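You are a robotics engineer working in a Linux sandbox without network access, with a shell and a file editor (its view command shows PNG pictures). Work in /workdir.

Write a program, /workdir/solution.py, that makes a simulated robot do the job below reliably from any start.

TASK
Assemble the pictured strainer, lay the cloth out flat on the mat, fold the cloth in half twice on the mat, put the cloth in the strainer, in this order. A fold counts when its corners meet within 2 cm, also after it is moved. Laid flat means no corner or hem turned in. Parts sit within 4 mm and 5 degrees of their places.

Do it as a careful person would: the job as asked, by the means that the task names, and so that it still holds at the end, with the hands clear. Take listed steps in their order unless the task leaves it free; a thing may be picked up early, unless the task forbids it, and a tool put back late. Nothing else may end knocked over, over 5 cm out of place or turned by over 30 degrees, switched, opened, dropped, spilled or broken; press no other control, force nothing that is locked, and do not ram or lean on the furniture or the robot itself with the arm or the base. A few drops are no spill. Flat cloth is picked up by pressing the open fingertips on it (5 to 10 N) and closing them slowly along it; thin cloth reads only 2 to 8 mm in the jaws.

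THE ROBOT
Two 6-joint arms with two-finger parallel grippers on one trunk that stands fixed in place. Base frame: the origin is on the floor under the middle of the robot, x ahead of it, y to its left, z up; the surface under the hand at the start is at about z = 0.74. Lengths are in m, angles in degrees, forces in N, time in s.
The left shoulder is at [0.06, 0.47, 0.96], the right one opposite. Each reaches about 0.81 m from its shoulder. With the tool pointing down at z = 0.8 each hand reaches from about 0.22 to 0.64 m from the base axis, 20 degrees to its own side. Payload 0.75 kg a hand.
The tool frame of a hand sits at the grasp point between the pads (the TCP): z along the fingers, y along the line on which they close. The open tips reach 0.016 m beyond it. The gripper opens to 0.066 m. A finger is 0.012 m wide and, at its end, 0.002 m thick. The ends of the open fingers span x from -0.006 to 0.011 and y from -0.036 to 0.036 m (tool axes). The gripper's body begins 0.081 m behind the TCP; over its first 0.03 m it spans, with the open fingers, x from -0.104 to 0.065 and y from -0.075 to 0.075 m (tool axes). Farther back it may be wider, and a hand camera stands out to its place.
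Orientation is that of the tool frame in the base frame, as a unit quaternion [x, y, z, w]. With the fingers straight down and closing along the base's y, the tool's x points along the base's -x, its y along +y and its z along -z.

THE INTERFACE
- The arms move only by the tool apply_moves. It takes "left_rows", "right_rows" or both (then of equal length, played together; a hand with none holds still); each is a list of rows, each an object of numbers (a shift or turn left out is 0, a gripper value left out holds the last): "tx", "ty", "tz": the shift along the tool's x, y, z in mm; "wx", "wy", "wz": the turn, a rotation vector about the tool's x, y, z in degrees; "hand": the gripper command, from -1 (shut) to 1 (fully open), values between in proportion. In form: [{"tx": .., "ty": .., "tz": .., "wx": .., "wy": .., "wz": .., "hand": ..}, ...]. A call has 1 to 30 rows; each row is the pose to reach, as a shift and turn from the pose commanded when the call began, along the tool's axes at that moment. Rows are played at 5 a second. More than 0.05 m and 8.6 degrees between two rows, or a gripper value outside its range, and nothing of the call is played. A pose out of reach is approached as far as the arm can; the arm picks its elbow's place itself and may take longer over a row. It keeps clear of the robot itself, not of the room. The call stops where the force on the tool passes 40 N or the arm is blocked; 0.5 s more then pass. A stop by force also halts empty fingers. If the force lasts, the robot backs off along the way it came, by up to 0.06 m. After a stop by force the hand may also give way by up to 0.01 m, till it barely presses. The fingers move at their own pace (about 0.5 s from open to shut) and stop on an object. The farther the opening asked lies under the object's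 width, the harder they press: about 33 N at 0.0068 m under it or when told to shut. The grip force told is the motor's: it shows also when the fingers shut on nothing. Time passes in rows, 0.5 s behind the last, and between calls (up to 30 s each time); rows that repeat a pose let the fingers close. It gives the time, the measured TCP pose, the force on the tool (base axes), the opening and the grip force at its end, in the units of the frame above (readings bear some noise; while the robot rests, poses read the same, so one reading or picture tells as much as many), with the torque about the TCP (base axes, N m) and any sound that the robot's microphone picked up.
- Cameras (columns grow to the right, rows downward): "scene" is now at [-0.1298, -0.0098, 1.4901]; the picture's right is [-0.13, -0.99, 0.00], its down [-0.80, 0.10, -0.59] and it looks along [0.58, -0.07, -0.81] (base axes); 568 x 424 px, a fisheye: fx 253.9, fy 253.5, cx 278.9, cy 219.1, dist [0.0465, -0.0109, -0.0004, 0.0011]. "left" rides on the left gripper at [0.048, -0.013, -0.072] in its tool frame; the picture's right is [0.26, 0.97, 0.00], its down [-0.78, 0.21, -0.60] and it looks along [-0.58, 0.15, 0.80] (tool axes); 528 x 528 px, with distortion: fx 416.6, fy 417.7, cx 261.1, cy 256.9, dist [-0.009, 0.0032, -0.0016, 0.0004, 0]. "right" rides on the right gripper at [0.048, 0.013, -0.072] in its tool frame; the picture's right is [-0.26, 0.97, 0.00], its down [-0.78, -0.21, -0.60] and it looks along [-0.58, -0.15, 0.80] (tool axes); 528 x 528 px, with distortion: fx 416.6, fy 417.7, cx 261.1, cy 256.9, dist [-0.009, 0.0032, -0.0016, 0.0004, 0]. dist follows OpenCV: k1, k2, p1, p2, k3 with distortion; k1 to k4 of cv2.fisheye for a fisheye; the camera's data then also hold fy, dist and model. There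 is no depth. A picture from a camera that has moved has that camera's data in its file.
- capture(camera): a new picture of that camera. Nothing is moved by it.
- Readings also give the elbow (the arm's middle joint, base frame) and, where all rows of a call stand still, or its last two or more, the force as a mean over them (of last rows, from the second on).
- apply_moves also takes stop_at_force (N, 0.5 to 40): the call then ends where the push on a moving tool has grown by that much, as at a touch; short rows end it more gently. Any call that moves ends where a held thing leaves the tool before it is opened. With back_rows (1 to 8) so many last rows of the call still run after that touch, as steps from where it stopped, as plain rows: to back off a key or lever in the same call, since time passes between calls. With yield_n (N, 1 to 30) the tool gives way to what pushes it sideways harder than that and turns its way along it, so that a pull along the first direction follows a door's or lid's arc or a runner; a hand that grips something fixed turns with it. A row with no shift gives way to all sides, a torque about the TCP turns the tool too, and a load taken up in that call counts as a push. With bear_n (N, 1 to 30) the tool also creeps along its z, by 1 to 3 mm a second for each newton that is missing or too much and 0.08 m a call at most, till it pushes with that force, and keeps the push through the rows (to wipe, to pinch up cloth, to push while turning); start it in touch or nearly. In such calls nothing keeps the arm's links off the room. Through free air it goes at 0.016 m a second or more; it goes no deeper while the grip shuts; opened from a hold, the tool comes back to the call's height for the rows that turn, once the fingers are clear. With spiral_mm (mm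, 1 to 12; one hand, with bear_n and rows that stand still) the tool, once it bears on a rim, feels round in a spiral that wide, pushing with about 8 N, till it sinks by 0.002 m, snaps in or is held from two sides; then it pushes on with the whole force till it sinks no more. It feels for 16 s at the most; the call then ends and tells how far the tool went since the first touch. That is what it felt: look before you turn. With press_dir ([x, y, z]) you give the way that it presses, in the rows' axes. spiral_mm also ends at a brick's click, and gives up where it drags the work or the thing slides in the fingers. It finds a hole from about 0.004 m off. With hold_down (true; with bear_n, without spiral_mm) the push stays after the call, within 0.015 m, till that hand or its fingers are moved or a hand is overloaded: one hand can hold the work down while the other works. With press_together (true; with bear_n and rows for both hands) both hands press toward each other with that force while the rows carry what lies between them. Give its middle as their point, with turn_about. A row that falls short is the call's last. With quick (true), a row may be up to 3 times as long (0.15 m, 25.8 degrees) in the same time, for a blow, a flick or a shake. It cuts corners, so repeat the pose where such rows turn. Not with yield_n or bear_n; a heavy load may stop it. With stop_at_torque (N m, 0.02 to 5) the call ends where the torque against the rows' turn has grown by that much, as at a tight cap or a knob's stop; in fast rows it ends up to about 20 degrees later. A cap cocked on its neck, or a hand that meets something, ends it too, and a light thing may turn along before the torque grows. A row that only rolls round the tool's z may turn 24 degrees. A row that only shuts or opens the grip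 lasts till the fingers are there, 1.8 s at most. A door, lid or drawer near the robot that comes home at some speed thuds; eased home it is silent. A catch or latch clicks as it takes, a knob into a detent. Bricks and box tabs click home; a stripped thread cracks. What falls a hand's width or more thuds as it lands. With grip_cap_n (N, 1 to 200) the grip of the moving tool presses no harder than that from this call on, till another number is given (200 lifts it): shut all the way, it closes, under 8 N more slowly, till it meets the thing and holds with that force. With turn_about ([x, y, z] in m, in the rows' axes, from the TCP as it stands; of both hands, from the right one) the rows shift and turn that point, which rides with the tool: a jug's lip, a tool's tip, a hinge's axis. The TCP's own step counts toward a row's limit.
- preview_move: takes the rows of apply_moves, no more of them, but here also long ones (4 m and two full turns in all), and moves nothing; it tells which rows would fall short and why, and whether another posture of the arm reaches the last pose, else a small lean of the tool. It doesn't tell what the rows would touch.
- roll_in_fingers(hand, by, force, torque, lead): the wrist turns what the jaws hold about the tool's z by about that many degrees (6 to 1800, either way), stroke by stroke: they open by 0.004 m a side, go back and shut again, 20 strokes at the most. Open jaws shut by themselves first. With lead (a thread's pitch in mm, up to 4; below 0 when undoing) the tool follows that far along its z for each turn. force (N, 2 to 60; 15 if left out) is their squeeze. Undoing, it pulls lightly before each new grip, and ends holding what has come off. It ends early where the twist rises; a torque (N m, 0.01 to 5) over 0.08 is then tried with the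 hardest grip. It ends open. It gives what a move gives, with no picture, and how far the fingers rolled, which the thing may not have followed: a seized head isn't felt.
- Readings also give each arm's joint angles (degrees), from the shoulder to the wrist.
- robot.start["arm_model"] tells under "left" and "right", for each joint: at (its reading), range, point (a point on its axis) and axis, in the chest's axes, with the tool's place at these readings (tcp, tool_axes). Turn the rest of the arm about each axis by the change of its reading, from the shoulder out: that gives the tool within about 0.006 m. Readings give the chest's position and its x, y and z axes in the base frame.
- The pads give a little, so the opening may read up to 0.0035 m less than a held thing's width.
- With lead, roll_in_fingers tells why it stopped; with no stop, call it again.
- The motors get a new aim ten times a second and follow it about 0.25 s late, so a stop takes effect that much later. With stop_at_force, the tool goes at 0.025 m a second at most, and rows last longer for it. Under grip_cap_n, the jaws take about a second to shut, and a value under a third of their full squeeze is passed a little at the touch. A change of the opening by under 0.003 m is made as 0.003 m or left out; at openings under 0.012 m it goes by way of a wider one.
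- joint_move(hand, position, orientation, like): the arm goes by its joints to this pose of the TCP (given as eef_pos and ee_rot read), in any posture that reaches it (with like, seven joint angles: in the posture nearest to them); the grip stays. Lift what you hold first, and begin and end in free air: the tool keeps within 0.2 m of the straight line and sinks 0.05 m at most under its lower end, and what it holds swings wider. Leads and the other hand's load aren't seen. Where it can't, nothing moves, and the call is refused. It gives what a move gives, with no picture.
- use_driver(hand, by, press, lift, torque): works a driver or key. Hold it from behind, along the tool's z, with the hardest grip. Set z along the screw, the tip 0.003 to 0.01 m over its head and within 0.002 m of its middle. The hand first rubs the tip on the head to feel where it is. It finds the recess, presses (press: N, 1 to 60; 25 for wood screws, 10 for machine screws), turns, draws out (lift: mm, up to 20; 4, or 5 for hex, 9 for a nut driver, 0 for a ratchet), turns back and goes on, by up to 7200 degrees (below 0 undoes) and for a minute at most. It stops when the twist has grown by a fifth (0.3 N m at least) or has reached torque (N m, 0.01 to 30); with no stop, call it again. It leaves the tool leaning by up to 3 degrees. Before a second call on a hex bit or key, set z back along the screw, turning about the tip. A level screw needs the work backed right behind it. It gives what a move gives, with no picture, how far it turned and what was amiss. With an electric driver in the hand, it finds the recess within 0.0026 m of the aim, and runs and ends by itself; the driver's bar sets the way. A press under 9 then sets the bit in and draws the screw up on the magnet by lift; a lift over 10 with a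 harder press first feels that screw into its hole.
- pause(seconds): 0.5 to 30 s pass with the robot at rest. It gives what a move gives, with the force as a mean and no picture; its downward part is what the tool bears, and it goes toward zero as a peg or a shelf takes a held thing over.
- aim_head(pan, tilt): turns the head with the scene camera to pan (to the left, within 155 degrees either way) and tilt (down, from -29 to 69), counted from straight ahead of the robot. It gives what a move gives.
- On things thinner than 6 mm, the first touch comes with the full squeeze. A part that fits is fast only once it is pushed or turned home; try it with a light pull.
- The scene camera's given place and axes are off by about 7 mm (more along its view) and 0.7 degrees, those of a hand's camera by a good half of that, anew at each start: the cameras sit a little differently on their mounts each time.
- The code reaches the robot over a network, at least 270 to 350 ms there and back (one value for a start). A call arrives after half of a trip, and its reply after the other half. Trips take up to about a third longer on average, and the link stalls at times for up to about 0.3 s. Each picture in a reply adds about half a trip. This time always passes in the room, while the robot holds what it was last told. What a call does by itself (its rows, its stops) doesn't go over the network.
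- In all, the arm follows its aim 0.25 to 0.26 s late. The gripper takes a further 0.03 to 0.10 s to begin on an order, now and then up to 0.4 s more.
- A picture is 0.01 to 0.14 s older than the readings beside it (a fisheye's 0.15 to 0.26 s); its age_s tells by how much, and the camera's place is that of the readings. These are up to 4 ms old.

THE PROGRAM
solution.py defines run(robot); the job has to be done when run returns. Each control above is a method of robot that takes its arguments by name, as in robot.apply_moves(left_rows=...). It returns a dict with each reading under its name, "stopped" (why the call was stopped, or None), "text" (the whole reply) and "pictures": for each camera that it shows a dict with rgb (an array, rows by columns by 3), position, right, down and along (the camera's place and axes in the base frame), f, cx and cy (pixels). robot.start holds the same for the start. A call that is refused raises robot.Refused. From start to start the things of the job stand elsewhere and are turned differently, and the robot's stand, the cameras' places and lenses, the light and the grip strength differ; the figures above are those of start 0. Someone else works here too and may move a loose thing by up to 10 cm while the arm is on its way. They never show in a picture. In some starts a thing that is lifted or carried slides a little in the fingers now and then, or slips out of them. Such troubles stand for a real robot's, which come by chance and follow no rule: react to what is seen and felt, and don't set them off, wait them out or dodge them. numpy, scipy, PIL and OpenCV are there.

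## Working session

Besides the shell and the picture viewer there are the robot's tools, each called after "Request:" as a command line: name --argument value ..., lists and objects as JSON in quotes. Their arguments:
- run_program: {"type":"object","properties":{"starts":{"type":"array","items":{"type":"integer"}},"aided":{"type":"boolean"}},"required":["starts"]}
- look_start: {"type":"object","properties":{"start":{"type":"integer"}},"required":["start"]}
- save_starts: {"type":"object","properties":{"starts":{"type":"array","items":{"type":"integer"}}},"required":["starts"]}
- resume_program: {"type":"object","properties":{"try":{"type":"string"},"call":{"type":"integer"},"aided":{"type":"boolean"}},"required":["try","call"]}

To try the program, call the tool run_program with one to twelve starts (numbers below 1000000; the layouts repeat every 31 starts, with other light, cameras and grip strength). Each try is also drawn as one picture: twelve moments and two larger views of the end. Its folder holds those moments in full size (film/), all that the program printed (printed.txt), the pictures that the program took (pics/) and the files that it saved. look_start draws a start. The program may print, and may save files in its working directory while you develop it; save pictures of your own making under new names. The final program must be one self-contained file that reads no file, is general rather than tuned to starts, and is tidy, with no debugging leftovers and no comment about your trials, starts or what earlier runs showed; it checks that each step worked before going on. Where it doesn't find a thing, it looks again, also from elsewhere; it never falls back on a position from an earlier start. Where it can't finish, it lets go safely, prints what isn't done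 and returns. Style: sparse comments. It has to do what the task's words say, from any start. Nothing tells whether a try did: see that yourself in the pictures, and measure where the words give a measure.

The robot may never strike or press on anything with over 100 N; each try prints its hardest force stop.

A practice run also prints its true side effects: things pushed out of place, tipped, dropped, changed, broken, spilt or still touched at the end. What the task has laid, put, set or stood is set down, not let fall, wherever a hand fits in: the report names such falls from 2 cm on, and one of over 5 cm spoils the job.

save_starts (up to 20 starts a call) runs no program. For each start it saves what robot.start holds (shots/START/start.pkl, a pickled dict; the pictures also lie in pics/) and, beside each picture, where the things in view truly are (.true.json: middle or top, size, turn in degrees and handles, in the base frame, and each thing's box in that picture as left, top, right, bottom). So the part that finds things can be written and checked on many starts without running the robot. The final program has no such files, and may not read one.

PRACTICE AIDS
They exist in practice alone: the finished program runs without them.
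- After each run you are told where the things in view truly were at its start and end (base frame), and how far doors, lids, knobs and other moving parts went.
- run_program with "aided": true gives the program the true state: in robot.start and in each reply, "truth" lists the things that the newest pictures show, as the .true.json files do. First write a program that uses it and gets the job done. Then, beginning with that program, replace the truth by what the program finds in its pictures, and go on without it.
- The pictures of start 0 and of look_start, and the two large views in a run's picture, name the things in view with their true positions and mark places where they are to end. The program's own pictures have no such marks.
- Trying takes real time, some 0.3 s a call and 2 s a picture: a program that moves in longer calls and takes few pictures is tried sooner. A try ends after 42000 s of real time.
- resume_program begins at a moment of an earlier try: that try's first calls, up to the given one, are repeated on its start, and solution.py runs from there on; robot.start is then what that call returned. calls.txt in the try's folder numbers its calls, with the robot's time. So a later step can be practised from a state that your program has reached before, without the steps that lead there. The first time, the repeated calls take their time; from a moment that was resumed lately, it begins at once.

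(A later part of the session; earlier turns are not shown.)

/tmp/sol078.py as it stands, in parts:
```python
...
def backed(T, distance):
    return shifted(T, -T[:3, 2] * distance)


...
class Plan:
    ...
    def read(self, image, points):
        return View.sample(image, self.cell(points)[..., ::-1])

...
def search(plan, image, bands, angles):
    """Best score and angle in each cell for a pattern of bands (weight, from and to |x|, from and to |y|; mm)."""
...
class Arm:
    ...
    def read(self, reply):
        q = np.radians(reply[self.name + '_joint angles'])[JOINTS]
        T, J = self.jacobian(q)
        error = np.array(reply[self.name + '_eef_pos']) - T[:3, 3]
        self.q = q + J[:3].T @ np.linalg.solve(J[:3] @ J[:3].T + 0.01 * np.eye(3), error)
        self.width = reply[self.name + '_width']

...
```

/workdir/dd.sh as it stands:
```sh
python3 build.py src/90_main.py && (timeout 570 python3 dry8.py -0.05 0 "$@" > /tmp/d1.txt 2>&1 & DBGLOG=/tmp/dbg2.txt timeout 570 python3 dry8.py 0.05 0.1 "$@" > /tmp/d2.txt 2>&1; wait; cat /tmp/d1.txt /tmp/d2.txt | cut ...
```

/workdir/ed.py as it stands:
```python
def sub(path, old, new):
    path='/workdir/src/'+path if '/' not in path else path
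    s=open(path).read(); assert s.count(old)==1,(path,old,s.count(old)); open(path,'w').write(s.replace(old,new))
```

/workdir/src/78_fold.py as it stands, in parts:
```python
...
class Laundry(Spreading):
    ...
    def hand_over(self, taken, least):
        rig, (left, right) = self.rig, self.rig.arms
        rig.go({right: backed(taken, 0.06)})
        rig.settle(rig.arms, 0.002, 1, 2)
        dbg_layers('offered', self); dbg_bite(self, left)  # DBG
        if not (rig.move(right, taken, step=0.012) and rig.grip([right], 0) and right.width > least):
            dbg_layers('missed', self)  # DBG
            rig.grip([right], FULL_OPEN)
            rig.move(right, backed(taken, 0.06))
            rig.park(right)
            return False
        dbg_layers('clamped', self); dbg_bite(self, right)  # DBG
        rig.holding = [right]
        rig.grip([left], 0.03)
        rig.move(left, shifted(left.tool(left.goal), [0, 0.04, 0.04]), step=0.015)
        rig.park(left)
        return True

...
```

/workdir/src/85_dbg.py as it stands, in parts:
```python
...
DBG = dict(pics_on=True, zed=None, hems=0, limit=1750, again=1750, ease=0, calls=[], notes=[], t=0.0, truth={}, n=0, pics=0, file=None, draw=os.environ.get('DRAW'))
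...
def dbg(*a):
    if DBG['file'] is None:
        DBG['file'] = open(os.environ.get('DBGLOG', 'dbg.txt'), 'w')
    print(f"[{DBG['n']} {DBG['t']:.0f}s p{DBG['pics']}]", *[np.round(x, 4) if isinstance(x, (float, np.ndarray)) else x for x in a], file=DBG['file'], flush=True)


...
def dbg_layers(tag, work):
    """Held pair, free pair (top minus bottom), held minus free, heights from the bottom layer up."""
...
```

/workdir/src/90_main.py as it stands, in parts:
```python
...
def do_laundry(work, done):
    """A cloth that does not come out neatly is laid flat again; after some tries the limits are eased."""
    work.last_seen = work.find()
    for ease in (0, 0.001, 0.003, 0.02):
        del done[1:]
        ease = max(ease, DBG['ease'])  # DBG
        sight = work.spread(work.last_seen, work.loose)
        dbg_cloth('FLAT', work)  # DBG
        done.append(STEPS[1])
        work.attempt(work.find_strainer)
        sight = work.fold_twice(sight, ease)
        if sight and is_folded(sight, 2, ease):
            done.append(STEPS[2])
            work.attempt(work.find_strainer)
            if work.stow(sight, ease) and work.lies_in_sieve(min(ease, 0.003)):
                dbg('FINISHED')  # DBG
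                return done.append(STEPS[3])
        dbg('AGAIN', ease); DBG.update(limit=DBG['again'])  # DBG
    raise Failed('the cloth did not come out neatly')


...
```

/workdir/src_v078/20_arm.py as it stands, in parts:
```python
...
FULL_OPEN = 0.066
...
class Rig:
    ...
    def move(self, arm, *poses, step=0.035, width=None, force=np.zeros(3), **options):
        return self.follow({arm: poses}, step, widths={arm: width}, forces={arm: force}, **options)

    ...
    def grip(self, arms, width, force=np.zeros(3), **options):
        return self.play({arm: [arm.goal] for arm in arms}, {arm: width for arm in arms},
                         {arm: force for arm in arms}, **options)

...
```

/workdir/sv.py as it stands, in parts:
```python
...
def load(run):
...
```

```bash
cd /workdir && grep -v "# DBG" src/70_cloth.py; grep -l "Z missed" runs/07*/dbg.txt runs/06*/dbg.txt; grep -h "Z missed" runs/07*/dbg.txt runs/06*/dbg.txt | cut -c1-200
```

```text
# ---------------------------------------------------------------- handling the cloth

PRESS = 6.0
EMPTY = 0.0007
FIRM = 0.0014
STROKE = 0.036
LEANS = np.array([np.zeros(3)] + [toward(way) * size for size in range(4, 62, 4) for way in range(0, 360, 30)])
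# The open fingertips close along a heading and meet at the spot, while the hand slides that way by so much.
# Slack is how far the heading may be changed; another try is made so much farther along it.
Pinch = collections.namedtuple('Pinch', 'spot closing opening slide slack creep press', defaults=(0, 0, 0, PRESS))
# Letting go: the hands' lean, how far they open, how far they then sweep on, and how far they rise while opening.
Release = collections.namedtuple('Release', 'lean opening sweep lift')
PLAIN, LOW, SWEEP = Release(0, 0.03, 0, 0), Release(0, 0.04, 0, -0.007), Release(30, 0.016, 0.028, 0.005)


def upright(T):
    """A tool's lean, as a rotation vector in degrees, and its orientation without it."""
    lean = unit(np.cross(T[:3, 2], UP)) * np.degrees(np.arccos(min(1, -T[2, 2])))
    return lean, turn(-np.radians(lean)) @ T[:3, :3]


def pairings(options):
    """Choices of one (cost, poses...) for each arm in which the arms keep apart: their costs and first poses, cheapest first."""
    for choice in sorted(itertools.product(*options.values()), key=lambda c: sum(option[0] for option in c)):
        poses = {arm: option[1] for arm, option in zip(options, choice)}
        if len(choice) == 1 or (all(hand_gap(A, B) > 0.011 for A, B in zip(choice[0][1:], choice[1][1:]))
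                                and arm_gap({arm: arm.reach(T, margin=-3) for arm, T in poses.items()}) > 0.008):
            yield sum(option[0] for option in choice), poses


def together(options):
    return next(pairings(options), (np.inf, None))


def part(routes, first, end=None):
    return {arm: route[first:end] for arm, route in routes.items()}


def stage(routes, index):
    return {arm: route[index] for arm, route in routes.items()}


def standing(point, R, opening):
    """The pose in which the lowest edge of the fingertips is as high as the point below their middle."""
    return pose(point + UP * (0.006 * abs(R[2, 0]) + opening / 2 * abs(R[2, 1])) - R[:, 2] * TIP, R)


class Handling:
    """Looking at, pinching, carrying and releasing cloth with one hand or both."""

    def __init__(self, rig, mat, sieve):
        self.rig, self.mat = rig, mat
        self.middle = mat[:3, 3]
        self.note_strainer(sieve)

    def note_strainer(self, sieve):
        dish = sieve @ inverse(SIEVE_SEAT)
        self.sieve = sieve
        self.obstacles = [(DISH, dish), (SIEVE, sieve)] + [(RAIL, dish @ seat) for seat in RAIL_SEATS]

    def ground(self, p):
        if square_distance(self.sieve, p) < 0.101:
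            return self.sieve[2, 3] + MESH_HEIGHT
        return MAT_TOP if square_distance(self.mat, p) < MAT_HALF else TABLE

    def crowding(self, T):
        """A cost for a hand close to the strainer, the table or what stands behind the mat; infinite if too close."""
        body = apply(T, HAND.points)
        low = body[body[:, 2] < 0.85]
        room = body[body[:, 0] > 0.22, 2].min(initial=1) - MAT_TOP + 0.005
        if len(low):
            room = min([room] + [shape.distance(S, low) for shape, S in self.obstacles])
        behind = body[body[:, 1] < self.middle[1] + 0.3] - self.middle
        beyond = (behind[:, 0] - MAT_HALF - 0.15 * behind[:, 2]).max(initial=0)
        return np.inf if room < 0.003 else 100 * (max(0, 0.012 - room) + beyond)

    # ------------------------------------------------------------ looking

    def viewpoints(self, arm, centre, radius, yaws):
        """Costs and poses from which the hand camera sees a circle on the table, steeply and whole."""
        marks = centre + np.array([toward(way) * radius * size for way in range(0, 360, 30) for size in (0.6, 1)])
        found = []
        for yaw, lean, row in itertools.product(yaws, range(-18, 31, 6), (-0.2, -0.1, 0)):
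            T = arm.viewpoint(centre, tool_down(yaw, lean), 0.12 + 1.7 * radius, row)
            if T[2, 3] > SAFE_HEIGHT + 0.05 and arm.reach(T, margin=4) is not None:
                own = apply(inverse(T @ arm.mount), marks)
                seen = View.sample(~arm.fingers, own[:, :2] / own[:, 2:] * arm.lens[0] + arm.lens[1])
                found.append((lean / 20 + 10 * (1 - seen.mean()) + self.crowding(T), T))
        return sorted(found, key=lambda option: option[0])[:20]

    def look(self, centre, radius=0.19):
        """Two pictures of the cloth's place: one from each free hand, or both from the hand that gets there."""
        centre = at(centre, self.ground(centre))
        options = {arm: self.viewpoints(arm, centre, radius, arm.bearing(centre) * np.array([1, 0.6, 0.2]))
                   for arm in self.rig.arms if arm not in self.rig.holding}
        options = {arm: found for arm, found in options.items() if found}
        if len(options) == 2 and abs(centre[1]) < 0.2 and together(options)[1]:
            self.rig.go(together(options)[1])
            return Sight([self.rig.look(arm) for arm in options], centre, self.mat)
        views = []
        for arm in sorted(options, key=lambda arm: options[arm][0][0] - arm.side * centre[1] * 10)[:1]:
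            turned = [] if self.rig.holding else -arm.side * np.array([55, 43])
            for found in (options[arm], self.viewpoints(arm, centre, radius, turned)):
                for _, T in found[:1]:
                    self.rig.go({arm: T})
                    views.append(self.rig.look(arm))
        if not views:
            raise Failed('no hand camera gets to see the cloth')
        return Sight(views, centre, self.mat)

    def find(self, guess=None, radius=0.19):
        """A sight of the whole cloth."""
        def places():
            if guess is not None:
                yield guess
            self.rig.park()
            yield from cloth_places(self.rig.look())
            yield from (self.middle + [dx, dy, 0] for dx, dy in ((0.08, 0.33), (0, 0), (-0.05, -0.325), (0, 0.55)))

        for place in places():
            with contextlib.suppress(Failed):
                sight = self.look(place, radius)
                if sight.found and not sight.whole:
                    sight = self.look(sight.middle, 0.22)
                if sight.found:
                    return sight
        raise Failed('the cloth was not found')

    # ------------------------------------------------------------ planning

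    def grips(self, arm, pinch, flip):
        """Costs and tool poses for the pinch, with the hand camera on one side of the closing line."""
        found, others = [], [other.tool(other.goal) for other in self.rig.holding]
        for swerve, lean in itertools.product(np.arange(-pinch.slack, pinch.slack + 1, 15), range(-44, 45, 4)):
            closing = pinch.closing + swerve
            end = standing(at(pinch.spot, self.ground(pinch.spot)), tool_down(closing + flip, lean), pinch.opening)
            T = shifted(end, -toward(pinch.closing) * pinch.slide)
            if all(arm.reach(S, margin=2) is not None for S in (T, backed(T, 0.05), end)) and all(hand_gap(T, S) > 0.015 for S in others):
                cost = abs(swerve) / 15 + abs(lean) / 20 + abs(wrap(closing + flip - arm.bearing(pinch.spot))) / 120 + self.crowding(T)
                found += [(cost, T, end)] * bool(cost < np.inf and self.crowding(end) < np.inf)
        return found

    def holds(self, arm, point, before, swing, lean):
        """Costs and poses with the fingertips at point that follow the pose before, turned by swing and leaned as wanted."""
        leaned, R = upright(before)
        roll = arm.reach(before, margin=-3)[5]
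        twists = (0, 9, -9) if abs(roll) > 2.6 else (0,)
        costs = norm(LEANS - lean) / 10 + (norm(LEANS - leaned) / 12) ** 2
        for i, twist in itertools.product(np.argsort(costs), twists):
            S = turn(np.radians(LEANS[i])) @ spin(swing + twist) @ R
            T = pose(point - S[:, 2] * TIP, S)
            joints = arm.reach(T, margin=2)
            if joints is not None and abs(joints[5] - roll) < 2.8 and self.crowding(T) < 2:
                yield costs[i] + abs(twist) / 10, T, nudged(before, difference(T, before) / 2)

    def plan(self, poses, routes, turns=None, lean=0):
        """Cost and routes of poses that take the fingertips through the points, turning them about the vertical by so many degrees."""
        begin = {arm: arm.reach(T, margin=-3) for arm, T in poses.items()}
        if any(q is None for q in begin.values()):
            return np.inf, None
        total, legs = 0, []
        for i in range(len(next(iter(routes.values())))):
            for count in (1, 20, 90):
                cost, leg = together({arm: list(itertools.islice(self.holds(
                    arm, np.array(routes[arm][i], float), T, np.diff(turns[arm], prepend=0)[i] if turns else 0, lean), count))
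                    for arm, T in poses.items()})
                if leg:
                    break
            else:
                return np.inf, None
            total, poses, legs = total + cost, leg, legs + [leg]
        planned = {arm: [leg[arm] for leg in legs] for arm in poses}
        try:
            self.rig.lines(planned, 0.03, begin)
        except Failed:
            return np.inf, None
        return total / len(legs), planned

    def choose(self, pinches, routes=None, turns=None):
        """The cost and the poses of the best way to make the pinches and then follow the routes."""
        options = {(arm, flip): self.grips(arm, pinch, flip) for arm, pinch in pinches.items() for flip in (90, -90)}
        best = np.inf, None
        for flips in itertools.product((90, -90), repeat=len(pinches)):
            for cost, poses in itertools.islice(pairings({arm: options[arm, flip] for arm, flip in zip(pinches, flips)}), 0, 12, 4):
                if cost < best[0] and self.way_up(poses):
                    cost += self.plan(poses, routes, turns)[0] if routes else 0
                    best = min(best, (cost, poses), key=lambda b: b[0])
                    if cost < np.inf:
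                        break
        return best

    # ------------------------------------------------------------ touching

    def way_up(self, poses, sweep=np.zeros(3)):
        """Routes that take the hands from these poses, after a level sweep, up to a safe height."""
        routes = {}
        for arm, T in poses.items():
            p, back = tips(T) + sweep, at(-T[:3, 2], 0)
            routes[arm] = [p, p + back * 0.02 + UP * 0.035, at(p + back * 0.06, max(SAFE_HEIGHT, p[2] + 0.06))][0 if sweep.any() else 1:]
        return self.plan(poses, routes)[1]

    def come_down(self, poses, ends, openings):
        """Bring the hands from above, the way they would leave the poses, to the ends; a hand that has no part makes room."""
        rig, above = self.rig, self.way_up(poses)
        if not above:
            raise Failed('the hands do not get down to the cloth')
        if len(poses) + len(rig.holding) == 1:
            rig.park(rig.other(*poses))
        rig.go(stage(above, -1), openings)
        return rig.follow({arm: [above[arm][0], T] for arm, T in ends.items()}, 0.025)

    def pinch(self, pinches, poses, least=FIRM, tries=3, most=FULL_OPEN):
        """Come down on the cloth and pinch it; a hand that gets too little tries again, wider. True if every hand holds some.

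        A hand that reads more than most has caught several layers: it tries again, narrower.
        """
        rig, arms = self.rig, list(poses)
        self.come_down(poses, {arm: backed(T, 0.016) for arm, T in poses.items()}, {arm: pinches[arm].opening for arm in arms})
        rig.holding += arms
        for left in reversed(range(tries)):
            if rig.stopped or not self.gather(pinches, poses):
                return False
            if max(arm.width for arm in arms) > most:
                wider, most = -0.012, FULL_OPEN
            else:
                wider, arms = 0.012, [arm for arm in arms if arm.width < least]
            if not arms or not left:
                break
            pinches = {arm: pinches[arm]._replace(spot=pinches[arm].spot + toward(pinches[arm].closing) * pinches[arm].creep,
                                                  opening=min(pinches[arm].opening + wider, FULL_OPEN)) for arm in arms}
            poses = {arm: shifted(poses[arm], toward(pinches[arm].closing) * pinches[arm].creep) for arm in arms}
            rig.follow({arm: [shifted(arm.tool(arm.goal), UP * 0.004)] for arm in arms}, widths=dict.fromkeys(arms, 0.02))
            rig.follow({arm: [backed(T, 0.016)] for arm, T in poses.items()}, 0.008, widths={arm: pinches[arm].opening for arm in arms})
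        return self.has_cloth()

    def smooth(self, strokes, height, run_up=STROKE):
        """Stroke outward over a corner with each shut hand, at that height, press it down and draw it on by the stroke's slide."""
        rig, begin = self.rig, self.choose({arm: stroke._replace(slide=stroke.slide + run_up) for arm, stroke in strokes.items()})[1]
        if not begin:
            raise Failed('the hands do not reach the cloth\'s corners')
        poses = {arm: shifted(T, toward(strokes[arm].closing) * run_up) for arm, T in begin.items()}
        done = self.come_down(begin, {arm: shifted(T, UP * (height + 0.008)) for arm, T in begin.items()}, 0.0)
        rig.settle(list(poses), 0.002, 1, 2)
        done = done and rig.follow({arm: [shifted(T, UP * height) for T in (begin[arm], poses[arm])] for arm in poses}, 0.007) and self.gather(strokes, poses)
        self.withdraw(list(poses))
        return done

    def smooth_singly(self, stroke, height):
        arm = min(self.rig.arms, key=lambda arm: self.choose({arm: stroke._replace(slide=STROKE)})[0])
        return self.smooth({arm: stroke}, height)

    def drag(self, routes, opening):
        """Press the fingertips on the cloth at the first poses and draw it through the others, making up for the arms' lag."""
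        rig, arms, begin = self.rig, list(routes), stage(routes, 0)
        done = self.come_down(begin, {arm: shifted(T, UP * 0.016) for arm, T in begin.items()}, opening)
        rig.settle(arms, 0.002, 1, 2)
        lead = dict.fromkeys(arms, np.zeros(3))
        for i in [*range(len(routes[arms[0]])), -1]:
            poses = stage(routes, i)
            done = done and rig.follow({arm: [shifted(T, lead[arm])] for arm, T in poses.items()}, 0.008, forces=dict.fromkeys(arms, -4.5 * UP))
            lead = {arm: np.clip(lead[arm] + 0.5 * at(tips(T) - tips(arm.tool()), 0), -0.015, 0.015) for arm, T in poses.items()}
        rig.follow({arm: [shifted(arm.tool(), UP * z) for z in (0.002, 0.02)] for arm in arms}, 0.01)
        self.withdraw(arms)
        return done

    def draw(self, spots, middles, swings):
        """Draw the cloth with a shut hand on each spot, so that its middle passes through the points, turned by the swings."""
        pinches = {arm: Pinch(spot, heading(spot - middles[0]), 0, slack=90) for arm, spot in spots.items()}
        points = {arm: [at(p + spin(s) @ (spot - middles[0]), MAT_TOP + 0.008) for p, s in zip(middles[1:], swings[1:])] for arm, spot in spots.items()}
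        turns = dict.fromkeys(spots, swings[1:])
        poses = self.choose(pinches, points, turns)[1]
        if not poses:
            raise Failed('the hands do not reach across the cloth')
        routes = self.plan(poses, points, turns)[1]
        return self.drag({arm: [standing(at(tips(T), MAT_TOP + 0.002), T[:3, :3], 0.004) for T in [poses[arm]] + route] for arm, route in routes.items()}, 0.0)

    def gather(self, pinches, poses):
        """Press the open fingertips down and close them slowly."""
        rig, arms = self.rig, list(poses)
        rig.settle(arms, 0.002, 1, 2)
        if not rig.follow({arm: [shifted(T, -UP * 0.001)] for arm, T in poses.items()}, 0.006):
            return False
        rig.play({arm: [arm.goal] * 2 for arm in arms}, None, {arm: np.outer([0.5, 1], -pinches[arm].press * UP) for arm in arms})
        shares = np.linspace(0, 1, 6)[1:]
        slides = {arm: toward(pinches[arm].closing) * pinches[arm].slide for arm in arms}
        routes = {arm: [shifted(T, slides[arm] * s) for s in shares] for arm, T in poses.items()}
        forces = {arm: 50 * slides[arm] - pinches[arm].press * UP for arm in arms}
        widths = {arm: pinch.opening * (1 - shares) for arm, pinch in pinches.items()}
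        done = rig.play(rig.lines(routes, 0.05), widths, forces)
        if not done and 'left the tool' in rig.stopped:
            # A first wrinkle that slips from between the fingers ends the call early.
            done = rig.follow(part(routes, -1), widths={arm: widths[arm][-1] for arm in arms}, forces=forces)
        return done

    def has_cloth(self):
        return not self.rig.stopped and all(arm.width > EMPTY for arm in self.rig.holding)

    def held_at(self):
        return {arm: tips(arm.tool(arm.goal)) for arm in self.rig.holding}

    def carry(self, routes, turns=None, step=0.025, lean=0):
        """Take the fingertips through the routes, twisted a little if need be. True if the cloth is still held at the end."""
        poses, turns = {arm: arm.tool(arm.goal) for arm in routes}, turns or {arm: [0] * len(route) for arm, route in routes.items()}
        for twist in (0, 20, -20):
            planned = self.plan(poses, routes, {arm: np.add(turns[arm], twist) for arm in routes}, lean)[1]
            if planned:
                self.rig.follow(planned, step)
                return self.has_cloth()
        raise Failed('the hands do not reach the cloth\'s place')

    def release(self, style=PLAIN, way=np.zeros(3), keep=()):
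        """Open while the hands move along way, which unrolls the pinched hem, and rise. The arms in keep hold on."""
        rig = self.rig
        poses, rig.holding = {arm: arm.tool(arm.goal) for arm in rig.holding if arm not in keep}, list(keep)
        way = way * (style.sweep > 0)
        ends = self.plan(poses, {arm: [tips(T) + way * style.opening / 2 + UP * style.lift] for arm, T in poses.items()})[1]
        paths = rig.lines({arm: [nudged(T, difference(ends[arm][0] if ends else T, T) * s) for s in (1 / 3, 2 / 3, 1)] for arm, T in poses.items()}, 0.05)
        rig.play(paths, {arm: np.linspace(0, style.opening, len(path) + 1)[1:] for arm, path in paths.items()})
        self.withdraw(list(poses), way * style.sweep)

    def withdraw(self, arms, sweep=np.zeros(3)):
        poses = {arm: arm.tool(arm.goal) for arm in arms}
        straight = {arm: [shifted(T, UP * 0.1)] for arm, T in poses.items()}
        self.rig.follow(self.way_up(poses, sweep) or self.way_up(poses) or straight, 0.018)

    def put_down(self):
        """Lower whatever the hands still hold, and let go."""
        points = self.held_at()
        with contextlib.suppress(Failed):
            if any(p[2] > self.ground(p) + 0.034 for p in points.values()):
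                low = {arm: np.clip(at(p, 0), self.middle + [-0.12, -0.12, 0.02], self.middle + [0.1, 0.35, 0.02]) for arm, p in points.items()}
                high = {arm: max(p[2], self.ground(p) + 0.07) for arm, p in points.items()}
                self.carry({arm: [at(p, high[arm]), at(low[arm], high[arm]), low[arm]] for arm, p in points.items()})
        self.release()

    def attempt(self, step, *arguments):
        """Run a step; what it leaves in the hands is put down. True if it came to its end."""
        done = False
        with contextlib.suppress(*self.rig.troubles):
            done = step(*arguments)
        if self.rig.holding:
            self.put_down()
        return done
runs/078_start312/dbg.txt
runs/079_start18/dbg.txt
runs/079_start343/dbg.txt
runs/060_start124/dbg.txt
runs/060_start128/dbg.txt
runs/060_start133/dbg.txt
[554 1067s p92] Z missed held [-2, -2, -1] free [65, 41, 196] h-f [33, 16, 109] h [155, -47] z [74, 270, 280, 281] most 220 [3.1, 3.1]
[507 955s p84] Z missed held [-2, -2, 1] free [1, -5, -2] h-f [2, 3, 6] h [150, -103] z [286, 284, 292, 291] most 10 [3.8, 3.2]
[759 1474s p108] Z missed held [-2, -1, 0] free [7, 5, -5] h-f [5, -13, 22] h [151, -49] z [269, 264, 289, 289] most 29 [3.6, 2.9]
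[510 968s p84] Z missed held [-4, -5, -4] free [-1, 17, 22] h-f [4, -10, 3] h [147, 66] z [267, 289, 279, 283] most 27 [4.6, 2.3]
[462 862s p75] Z missed held [-5, -6, 2] free [1, 2, 5] h-f [6, -11, 6] h [156, -26] z [272, 277, 282, 280] most 16 [3.8, 2.3]
[454 876s p76] Z missed held [-2, -12, -4] free [2, 2, 2] h-f [2, -23, -9] h [150, 18] z [278, 280, 268, 272] most 32 [3.8, 1.9]
[457 880s p76] Z missed held [-2, -12, -4] free [1, 2, 3] h-f [2, -23, -9] h [149, 18] z [278, 281, 268, 272] most 32 [3.8, 2.2]
```

```bash
cd /workdir && cat > an119.py <<'EOF'
import sys,glob,re,ast,numpy as np
for run in sys.argv[1:]:
    for d in sorted(glob.glob(f'runs/{run}_start*')):
        L=open(d+'/dbg.txt').read().splitlines()
        for i,l in enumerate(L):
            if 'Z offered' in l:
                p=[x for x in L[:i] if 'Z clamped' in x][-1]
                n=[x for x in L[i+1:] if ' Z ' in x][:1]
                f=lambda s:re.sub(r'\s+','',s.split(' Z ')[1].split(' ',1)[1]).replace('held','H').replace('free',' F').replace('h-f',' d').replace(']h[','] h[').replace('z[',' z[').replace('most',' m')
                print(d[5:].replace('_start','_'), re.search(r' h \[[^\]]*\]',p).group(0), '|', f(l), '|', n[0].split(' Z ')[1].split()[0], n[0][n[0].rfind('['):] if n else '')
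EOF
python3 an119.py 076 077 078 079; grep -n "def dbg_zed\|def zed" -A28 src/85_dbg.py | head -60
```

```text
077_279  h [27, 184] | H[0,-17,-5] F[9,-2,5] d[22,4,2] h[156,59] z[284,289,286,291] m29[4.2,65.9] | clamped [4.2, 3.6]
077_281  h [31, 186] | H[-2,-5,-4] F[10,15,22] d[12,-13,11] h[153,-43] z[266,288,286,290] m30[5.1,65.6] | clamped [5.1, 3.8]
077_283  h [40, 194] | H[0,-6,1] F[3,0,3] d[6,-3,0] h[155,-35] z[286,289,288,287] m10[3.5,65.9] | clamped [3.5, 3.9]
077_284  h [34, 193] | H[-10,-6,-5] F[3,1,4] d[3,-6,6] h[154,69] z[283,287,288,293] m14[3.5,66.1] | clamped [3.5, 3.8]
077_285  h [26, 191] | H[-1,-2,0] F[2,4,4] d[5,-6,6] h[158,53] z[282,286,290,290] m10[4.1,65.9] | clamped [4.1, 3.7]
077_286  h [30, 187] | H[-7,-5,-5] F[1,-2,4] d[11,-2,3] h[159,59] z[281,285,283,288] m16[4.2,65.8] | clamped [4.2, 4.0]
077_288  h [29, 190] | H[-9,-6,-3] F[1,2,3] d[12,-4,6] h[151,3] z[282,285,288,291] m19[3.7,65.8] | clamped [3.7, 3.7]
078_289  h [43, 190] | H[-4,-7,1] F[6,2,2] d[9,3,3] h[156,63] z[282,284,287,286] m16[3.5,66.0] | clamped [3.5, 3.7]
078_290  h [31, 185] | H[0,-4,-2] F[3,1,4] d[5,-8,-3] h[159,-39] z[284,288,282,284] m12[4.0,65.9] | clamped [4.0, 4.2]
078_293  h [25, 187] | H[-5,-6,-3] F[0,3,4] d[6,-8,-4] h[165,-38] z[285,289,281,284] m14[4.0,66.0] | clamped [4.0, 4.0]
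078_294  h [24, 191] | H[-6,-5,-2] F[3,1,5] d[14,0,8] h[146,6] z[281,286,290,292] m22[3.7,65.9] | clamped [3.7, 3.7]
078_312  h [22, 176] | H[-4,-4,-1] F[52,44,197] d[37,16,111] h[151,-45] z[71,268,280,281] m223[3.1,65.8] | missed [3.1, 3.1]
078_313  h [32, 191] | H[-9,-9,-2] F[10,1,2] d[9,-4,2] h[155,60] z[284,286,286,288] m19[3.9,66.1] | clamped [3.9, 3.9]
078_314  h [28, 194] | H[-13,-12,-2] F[6,-1,6] d[6,-2,9] h[154,-30] z[279,285,290,292] m21[3.6,65.9] | clamped [3.6, 3.7]
079_16  h [33, 190] | H[-10,-10,5] F[7,0,3] d[12,-5,5] h[153,-36] z[286,289,295,290] m21[3.9,66.0] | clamped [3.9, 3.9]
079_17  h [25, 183] | H[-9,1,-2] F[16,-4,5] d[16,-1,-6] h[156,53] z[285,290,281,283] m28[4.0,65.7] | clamped [4.0, 4.0]
079_18  h [20, 191] | H[-5,-4,2] F[4,-7,-1] d[2,3,4] h[147,-102] z[285,284,290,288] m10[3.8,66.1] | missed [3.8, 3.2]
079_19  h [31, 191] | H[-6,-6,-1] F[2,-1,1] d[4,0,2] h[146,-84] z[287,288,289,290] m8[3.6,66.0] | clamped [4.0, 4.0]
079_20  h [30, 188] | H[-7,-2,-4] F[10,3,0] d[7,10,7] h[153,56] z[281,281,286,290] m21[3.6,65.5] | clamped [3.6, 3.7]
079_316  h [31, 184] | H[-8,-12,-2] F[2,5,5] d[5,1,-4] h[149,53] z[283,288,281,283] m14[3.8,66.0] | clamped [3.8, 3.8]
079_322  h [25, 186] | H[-9,-5,-7] F[2,1,3] d[6,-8,-1] h[160,-43] z[282,285,279,286] m12[3.7,66.0] | clamped [3.7, 4.1]
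079_323  h [24, 187] | H[2,-6,-7] F[6,5,3] d[6,-6,1] h[161,-46] z[288,291,287,294] m13[4.1,65.9] | clamped [4.1, 3.7]
079_341  h [27, 190] | H[-25,-7,5] F[8,-6,-1] d[12,1,9] h[152,61] z[280,279,291,286] m29[3.8,65.6] | clamped [3.8, 3.8]
079_342  h [41, 195] | H[-3,1,-1] F[17,0,7] d[9,14,6] h[152,-73] z[276,283,285,286] m25[3.9,65.9] | clamped [3.9, 3.9]
079_343  h [25, 192] | H[-10,6,-4] F[2,-5,0] d[10,-13,11] h[135,-45] z[271,271,280,284] m28[3.6,65.7] | missed [3.6, 2.9]
```

```bash
cd /workdir && f() { awk '/AGAIN/{print; exit} {print}' runs/079_start$1/dbg.txt | grep -E "FLAT|AGAIN|TROUBLE|STOPPED|folded\?|lack| Z |spread " | grep -v " Z D " | uniq | tail -n $2 | cut -c1-170; }; echo 16; f 16 14; echo 341; f 341 22; echo 343; f 343 28
```

```text
16
[460 866s p94] slack 0.011
[462 870s p94] Z over held [-7, 5, -1] free [-8, 1, 14] h-f [-9, 13, 19] h [311, 74] z [4, 18, 30, 31] most 34 [2.8, 4.6]
[464 874s p94] Z laid held [-8, 3, 1] free [-8, 1, 15] h-f [-8, 16, 21] h [313, 78] z [3, 18, 32, 31] most 37 [2.5, 29.4]
[465 875s p94] Z opened held [-9, 8, 2] free [-6, 3, 11] h-f [-4, 15, 19] h [318, 78] z [3, 14, 28, 26] most 34 [16.1, 29.7]
[467 879s p94] Z released held [-8, 11, 1] free [-3, 4, 8] h-f [5, 12, 5] h [328, 77] z [1, 9, 11, 10] most 22 [16.1, 29.7]
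[472 889s p96] folded? 1 0.28 [142. 142. 150. 138.] 0.0182
[472 889s p96] folded? 2 0.28 [142. 142. 150. 138.] 0.0182
[472 889s p96] Z seen held [-8, 10, 1] free [-3, 3, 7] h-f [5, 12, 6] h [328, 76] z [1, 8, 11, 10] most 21 [66.0, 65.5]
[472 889s p96] folded? 1 0.28 [142. 142. 150. 138.] 0.0182
[495 936s p98] folded? 1 0.2817 [143. 146. 152. 136.] 0.0213
[495 936s p98] folded? 2 0.2817 [143. 146. 152. 136.] 0.0213
[498 939s p100] Z seen held [-5, 7, 0] free [-1, 6, 3] h-f [4, 14, 1] h [329, 80] z [1, 4, 3, 3] most 21 [66.0, 65.5]
[498 939s p100] folded? 2 0.2811 [143. 146. 152. 136.] 0.0211
[498 939s p100] AGAIN 0
341
[317 564s p61] FLAT open 0.99 top 0.753 [[596, -127, 5], [322, -139, 1], [305, 135, 1], [579, 146, 9]] sides [274 274 274 273]
[328 588s p62] Z lifted held [20, -6, 2] free [33, -1, -3] h-f [5, 270, -1] h [233, 145] z [41, 38, 40, 38] most 273 [2.4, 1.9]
[335 602s p64] folded? 1 0.5123 [276. 129. 278. 140.] 0.0039
[335 602s p64] folded? 2 0.5123 [276. 129. 278. 140.] 0.0039
[339 607s p66] Z seen held [0, -3, 10] free [11, 1, 5] h-f [14, 275, 2] h [203, 142] z [1, 6, 11, 1] most 277 [65.9, 65.9]
[339 607s p66] folded? 1 0.5123 [276. 129. 278. 140.] 0.0039
[339 607s p66] AGAIN 0
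343
[675 1310s p100] slack 0.0096
[677 1314s p100] Z over held [-1, 5, 1] free [-2, 6, 1] h-f [-14, 5, 30] h [312, 70] z [1, 2, 32, 31] most 36 [2.7, 4.8]
[679 1317s p100] Z laid held [-1, 5, 2] free [-3, 6, 1] h-f [-13, 6, 30] h [313, 72] z [1, 2, 33, 31] most 37 [2.7, 29.6]
[680 1318s p100] Z opened held [-8, 4, 5] free [-3, 5, 1] h-f [-12, 9, 25] h [314, 76] z [1, 2, 29, 24] most 35 [15.8, 29.6]
[682 1323s p100] Z released held [-7, 5, -4] free [-2, 5, 0] h-f [-3, 8, 8] h [324, 75] z [1, 1, 7, 11] most 15 [15.8, 29.6]
[688 1334s p102] folded? 1 0.2828 [143. 147. 144. 140.] 0.014
[688 1334s p102] folded? 2 0.2828 [143. 147. 144. 140.] 0.014
[688 1334s p102] Z seen held [-6, 6, -3] free [-2, 5, 0] h-f [-1, 6, 7] h [326, 70] z [1, 1, 7, 10] most 14 [65.9, 65.7]
[688 1334s p102] folded? 1 0.2828 [143. 147. 144. 140.] 0.014
[715 1386s p104] folded? 1 0.279 [143. 149. 144. 136.] 0.0113
[715 1386s p104] folded? 2 0.279 [143. 149. 144. 136.] 0.0113
[715 1386s p104] Z seen held [-2, 3, -4] free [-2, 5, 0] h-f [1, 6, 3] h [326, 75] z [1, 1, 2, 6] most 10 [65.9, 65.7]
[715 1386s p104] folded? 2 0.279 [143. 149. 144. 136.] 0.0113
[717 1390s p105] folded? 2 0.279 [143. 149. 144. 136.] 0.0113
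[735 1422s p107] folded? 1 0.2768 [141. 138. 147. 141.] 0.0078
[735 1422s p107] folded? 2 0.2768 [141. 138. 147. 141.] 0.0078
[735 1422s p107] Z seen held [-2, -1, -3] free [-3, -4, 0] h-f [-6, -2, 3] h [22, 151] z [1, 1, 2, 5] most 9 [65.9, 65.7]
[735 1422s p107] folded? 2 0.2768 [141. 138. 147. 141.] 0.0078
[751 1452s p107] Z pushed held [-2, -2, -2] free [-4, -3, 1] h-f [-9, -1, 4] h [25, 187] z [-3, -2, 1, 3] most 12 [45.1, 65.7]
[752 1452s p108] lack 0.002
[753 1454s p108] Z clamped held [1, 2, -3] free [-3, -2, -1] h-f [-7, 5, 4] h [25, 192] z [6, 5, 8, 11] most 10 [3.6, 65.7]
[757 1470s p108] Z offered held [-10, 6, -4] free [2, -5, 0] h-f [10, -13, 11] h [135, -45] z [271, 271, 280, 284] most 28 [3.6, 65.7]
[759 1474s p108] Z missed held [-2, -1, 0] free [7, 5, -5] h-f [5, -13, 22] h [151, -49] z [269, 264, 289, 289] most 29 [3.6, 2.9]
[769 1500s p110] folded? 1 0.1708 [133.  69. 143. 112.] 0.0281
[769 1500s p110] folded? 2 0.1708 [133.  69. 143. 112.] 0.0281
[772 1505s p112] Z seen held [0, -1, -9] free [-3, 1, -7] h-f [21, -17, 6] h [175, -63] z [32, 25, 30, 39] most 31 [65.9, 65.9]
[772 1505s p112] folded? 2 0.1434 [130.  70. 139.  89.] 0.0176
[772 1505s p112] AGAIN 0
```

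```bash
cd /workdir && cp -r src src_v079 && python3 - <<'EOF'
from ed import sub
sub('78_fold.py','''        if not (rig.move(right, taken, step=0.012) and rig.grip([right], 0) and right.width > least):
''','''        if not (rig.move(right, taken, step=0.012) and rig.grip([right], 0) and right.width > least):
''') if False else None
EOF
grep -n "def hand_over" -A22 src/78_fold.py; cat replay.py; cat build.py; grep -n "def backed" -A3 src/*.py; grep -n "def grip(" -A10 src/20_arm.py
```

```text
447:    def hand_over(self, taken, least):
448-        rig, (left, right) = self.rig, self.rig.arms
449-        rig.go({right: backed(taken, 0.06)})
450-        rig.settle(rig.arms, 0.002, 1, 2)
451-        dbg_layers('offered', self); dbg_bite(self, left)  # DBG
452-        if not (rig.move(right, taken, step=0.012) and rig.grip([right], 0) and right.width > least):
453-            dbg_layers('missed', self)  # DBG
454-            rig.grip([right], FULL_OPEN)
455-            rig.move(right, backed(taken, 0.06))
456-            rig.park(right)
457-            return False
458-        dbg_layers('clamped', self); dbg_bite(self, right)  # DBG
459-        rig.holding = [right]
460-        rig.grip([left], 0.03)
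461-        rig.move(left, shifted(left.tool(left.goal), [0, 0.04, 0.04]), step=0.015)
462-        rig.park(left)
463-        return True
464-
465-    def lift_into_sieve(self, sight, least):
466-        """Clamp the cloth by its stack of free corners, pass it to the right hand, and lay it into the sieve."""
467-        rig, inset = self.rig, 0.046
468-        clamp, skew, push = self.scoop_route(sight.quad(), inset, 0.016)
469-        up, down = self.ways_into_sieve(clamp[-1], skew, inset)
"""replay.py RUN_DIR [draw]: runs solution.py on the logged replies of a try"""
import sys,os,pickle,glob,cv2,numpy as np,runpy,shutil
class End(BaseException): pass
class Fake:
    class Refused(Exception): pass
    def __init__(s,d):
        s.start,s.calls,s.notes=pickle.load(open(d+'/log.pkl','rb')); s.i=0
        s.pics=[f for f in sorted(glob.glob(d+'/pics/*.png'),key=lambda f:int(os.path.basename(f).split('_')[0])) if not os.path.basename(f).startswith('000_')]
        n=sum(len(c[2]['pictures']) for c in s.calls if not isinstance(c[2],str)); s.pics=s.pics[len(s.pics)-n:]; s.k=0
    def __getattr__(s,name):
        def call(**k):
            if s.i>=len(s.calls) or s.calls[s.i][0]!=name: raise End(f'replay ends at call {s.i}')
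            r=s.calls[s.i][2]; s.i+=1
            if isinstance(r,str): raise s.Refused(r)
            r=dict(r); r['pictures']={c:dict(p) for c,p in r['pictures'].items()}
            for c,p in r['pictures'].items():
                assert c in s.pics[s.k]; p['rgb']=cv2.imread(s.pics[s.k])[...,::-1].copy(); s.k+=1
            return r
        return call
def module(path='/workdir/solution.py'):
    os.environ.setdefault('DBGLOG','/tmp/dbg.txt')
    import importlib.util
    sp=importlib.util.spec_from_file_location('sol',path); m=importlib.util.module_from_spec(sp); sp.loader.exec_module(m); return m
if __name__=='__main__':
    if len(sys.argv)>2:
        shutil.rmtree('/workdir/draw',ignore_errors=True); os.makedirs('/workdir/draw'); os.environ['DRAW']='/workdir/draw'
    try: module().run(Fake(sys.argv[1]))
    except End as e: print(e)
"""build.py MAIN [final | RUN:CALL...]: concatenates src/ with the given main into solution.py; starts embed stored calibrations"""
import sys,glob,re,pickle,zlib,base64
main=sys.argv[1]; final=sys.argv[2:]==['final']
parts=[f for f in sorted(glob.glob('/workdir/src/[0-8]*.py')) if not(final and 'dbg' in f)]+main.split('+')
s=''.join(open(f).read() for f in parts)
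if final: s=''.join(l for l in s.splitlines(True) if not l.rstrip().endswith('# DBG')); s=re.sub(r'\n{4,}','\n\n\n',s).rstrip()+'\n'
else:
    states={}
    for spec in sys.argv[2:]:
        if spec=='fresh':
            for g in glob.glob('/workdir/state/*.pkl'):
                st=pickle.load(open(g,'rb'))[1]; states[-1-st['start']]=dict(st,truth={'mat':st['truth']['mat']})
            continue
        run,call=spec.split(':'); t=[float(l.split()[1]) for l in open(f'/workdir/runs/{run}/calls.txt') if l.split()[0]==call][0]
        states[t]=pickle.load(open(f"/workdir/state/{re.search(r'start([0-9]+)',run)[1]}.pkl",'rb'))[1]
    s+='\n\nrun = recorded(run)\nSTATES = '+repr(base64.b64encode(zlib.compress(pickle.dumps(states))).decode())+'\n'
open('/workdir/solution.py','w').write(s); compile(s,'solution.py','exec')
src/10_core.py:78:def backed(T, distance):
src/10_core.py-79-    return shifted(T, -T[:3, 2] * distance)
src/10_core.py-80-
src/10_core.py-81-
371:    def grip(self, arms, width, force=np.zeros(3), **options):
372-        return self.play({arm: [arm.goal] for arm in arms}, {arm: width for arm in arms},
373-                         {arm: force for arm in arms}, **options)
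374-
375-    @staticmethod
376-    def parked(arm):
377-        return pose([0.34, 0.56 * arm.side, 0.98], tool_down(0))
378-
379-    def park(self, *arms):
380-        away = [arm for arm in arms or self.arms if norm(difference(arm.tool(), self.parked(arm))) > 0.05 or arm.width < 0.06]
381-        if away:
```

```bash
cd /workdir && python3 - <<'EOF'
from ed import sub
sub('78_fold.py','''        if not (rig.move(right, taken, step=0.012) and rig.grip([right], 0) and right.width > least):
            dbg_layers('missed', self)  # DBG
            rig.grip([right], FULL_OPEN)
            rig.move(right, backed(taken, 0.06))
''','''        for deeper, thinner in ((0, 0), (0.006, 0.0006)):
            if rig.move(right, backed(taken, -deeper), step=0.012) and rig.grip([right], 0) and right.width > least - thinner:
                break
            dbg_layers('missed', self)  # DBG
            rig.grip([right], FULL_OPEN)
        else:
            rig.move(right, backed(taken, 0.06))
''')
sub('90_main.py','for ease in (0, 0.001, 0.003, 0.02):','for ease in (0, 0.0005, 0.001, 0.003, 0.02):')
EOF
sh dd.sh stow 2>&1 | tail -12; sed -n '/def move/,/def settle/p' src/20_arm.py | grep -v DBG | head -60
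```

```text
0.0 stow_f True rows 243 cpu 1.1 {'jump': 0.233, 'gap': 0.023}
0.0 stow_n True rows 241 cpu 1.1 {'jump': 0.22, 'gap': 0.016}
0.05 stow True rows 248 cpu 1.0 {'jump': 0.221, 'gap': 0.023}
0.05 stow_l True rows 240 cpu 1.0 {'jump': 0.222, 'gap': 0.023}
0.05 stow_r True rows 246 cpu 1.0 {'jump': 0.22, 'gap': 0.023}
0.05 stow_f True rows 242 cpu 1.0 {'jump': 0.221, 'gap': 0.023}
0.05 stow_n True rows 242 cpu 1.0 {'jump': 0.222, 'gap': 0.023}
0.1 stow True rows 252 cpu 1.2 {'jump': 0.186, 'gap': 0.023}
0.1 stow_l True rows 243 cpu 1.3 {'jump': 0.186, 'gap': 0.023}
0.1 stow_r True rows 244 cpu 1.2 {'jump': 0.187, 'gap': 0.023}
0.1 stow_f True rows 245 cpu 1.3 {'jump': 0.194, 'gap': 0.023}
0.1 stow_n True rows 244 cpu 1.2 {'jump': 0.189, 'gap': 0.023}
    def move(self, arm, *poses, step=0.035, width=None, force=np.zeros(3), **options):
        return self.follow({arm: poses}, step, widths={arm: width}, forces={arm: force}, **options)

    def travel(self, goals, widths=None):
        """Free moves by the joints, for hands that are above the things on the table."""
        paths = {}
        for arm, T in goals.items():
            q = arm.reach(T, margin=0)
            if q is None:
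                raise Failed(f'the {arm.name} arm does not reach its goal')
            if arm.lost:
                self.sync(arm, arm.q)
            paths[arm], arm.bias = q, np.zeros(6)
        count = 1
        for arm, q in paths.items():
            marks = [arm.tool(arm.goal + (q - arm.goal) * t) for t in np.linspace(0, 1, 9)]
            moves = np.array([difference(b, a) for a, b in zip(marks, marks[1:])])
            count = max(count, int(8 * max(norm(moves[:, :3]).max() / 0.044, np.degrees(norm(moves[:, 3:]).max()) / 7.8)) + 1)
        return self.play({arm: np.linspace(arm.goal, q, count + 1)[1:] for arm, q in paths.items()},
                         widths if isinstance(widths, dict) else dict.fromkeys(paths, widths))

    def way(self, goals):
        """Stages of free moves to the goals in which the arms keep apart, or None."""
        def apart(stages):
            joints = [{arm: arm.goal for arm in self.arms}]
            for stage in stages:
                joints.append(joints[-1] | {arm: arm.reach(T, margin=0) for arm, T in stage.items()})
            return all(q is not None for qs in joints for q in qs.values()) and all(
                arm_gap({arm: a[arm] + (b[arm] - a[arm]) * t for arm in a}) > least
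                for a, b in zip(joints, joints[1:]) for t in np.linspace(0.1, 1, 12))

        least = min(0.008, arm_gap({arm: arm.goal for arm in self.arms}))
        free = [arm for arm in self.arms if arm not in self.holding]
        back = {arm: shifted(arm.tool(arm.goal), [0, 0.09 * arm.side, 0.01]) for arm in free}
        short = {arm: shifted(T, [0, 0.09 * arm.side, 0.01]) for arm, T in goals.items()}
        parked = {arm: self.parked(arm) for arm in free}
        ways = [[goals], [short, goals], [back, goals], [back, short, goals], [parked, goals], [back, parked, goals],
                [parked, short, goals]]
        return next(filter(apart, ways), None)

    def go(self, goals, widths=FULL_OPEN):
        """Free moves at a safe height; a free arm makes room."""
        for _ in range(3):
            for arm in self.arms:
                if arm not in self.holding and tips(arm.tool())[2] < SAFE_HEIGHT - 0.025:
                    self.rise(arm, SAFE_HEIGHT - tips(arm.tool(arm.goal))[2])
            way = self.way(goals)
            if way and all(self.travel(stage, widths) for stage in way):
                return
            for arm in set(self.arms) - set(self.holding):
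                with contextlib.suppress(Failed):
                    self.move(arm, shifted(arm.tool(arm.goal), [0, 0.05 * arm.side, 0]))
        raise Failed('the hands are in each other\'s way')

    def settle(self, arms, tolerance=0.001, turn_tolerance=0.5, tries=4):
```

```bash
cd /workdir && grep -E "sieve|strainer|SIEVE" runs/079_start18/dbg.txt | cut -c1-220 | head -20; python3 - <<'EOF'
import pickle,numpy as np
st,calls,notes=pickle.load(open('/workdir/runs/079_start18/log.pkl','rb'))
last=None
for i,(n,k,r) in enumerate(calls):
    if isinstance(r,dict):
        for t in r.get('truth') or []:
            if t['name'] in('strainer',):
                s={k:v for k,v in t.items() if k not in('box','name')}
                key=str({k:v for k,v in s.items() if k in('middle','top','turn','size')})
                if key!=last: print(i,r.get('time_s'),str(s)[:230]); last=key
EOF
```

```text
[142 231s p37] sieve 0.9188 1.0 [0.3834 0.403  0.74  ] 0.8277 [{'name': 'strainer', 'centre': [0.379, 0.404, 0.758], 'size': [0.216, 0.216, 0.036], 'yaw': -89.0, 'tilt': 0, 'foot_top_z': [0.74, 0.776]}]
[147 239s p39] sieve again 1.0 [-0.8 -0.2 -0.  -0.   0.   0. ]
[161 266s p41] sieve 0.6504 1.0 [0.3895 0.0507 0.744 ] -0.2281 [{'name': 'strainer', 'centre': [0.387, 0.051, 0.762], 'size': [0.216, 0.216, 0.036], 'yaw': -90.0, 'tilt': 0, 'foot_top_z': [0.744, 0.78]}]
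[163 268s p42] sieve again 1.0 [ 0.2 -0.1 -0.   0.  -0.  -0. ]
[337 628s p62] STEP find_strainer
[340 633s p63] sieve 0.7716 0.6949 [ 0.401  -0.2247  0.791 ] -0.1822 [{'name': 'strainer', 'centre': [0.398, -0.224, 0.809], 'size': [0.216, 0.216, 0.036], 'yaw': -90.0, 'tilt': 0, 'foot_top_z': [0.791, 0.827]}]
[340 633s p63] strainer [ 0.9  0.6  0.   0.   0.  -0. ]
[450 848s p77] STEP find_strainer
[452 852s p78] sieve 0.8308 0.75 [ 0.4008 -0.2247  0.791 ] -0.1953 [{'name': 'strainer', 'centre': [0.398, -0.224, 0.809], 'size': [0.216, 0.216, 0.036], 'yaw': -90.0, 'tilt': 0, 'foot_top_z': [0.791, 0.827]}]
[452 852s p78] strainer [-0.2 -0.   0.   0.   0.  -0. ]
[475 892s p82] STEP lift_into_sieve
[782 1560s p121] STEP find_strainer
[784 1565s p122] sieve 0.8241 0.5645 [ 0.4031 -0.2225  0.791 ] -0.3674 [{'name': 'strainer', 'centre': [0.4, -0.223, 0.812], 'size': [0.216, 0.216, 0.036], 'yaw': -90.0, 'tilt': 2, 'foot_top_z': [0.79, 0.835]}]
[784 1565s p122] strainer [ 2.4  2.2  0.   0.   0.  -0.2]
0 0.9 {'centre': [0.379, 0.404, 0.758], 'size': [0.216, 0.216, 0.036], 'yaw': -89.0, 'tilt': 0, 'foot_top_z': [0.74, 0.776]}
```

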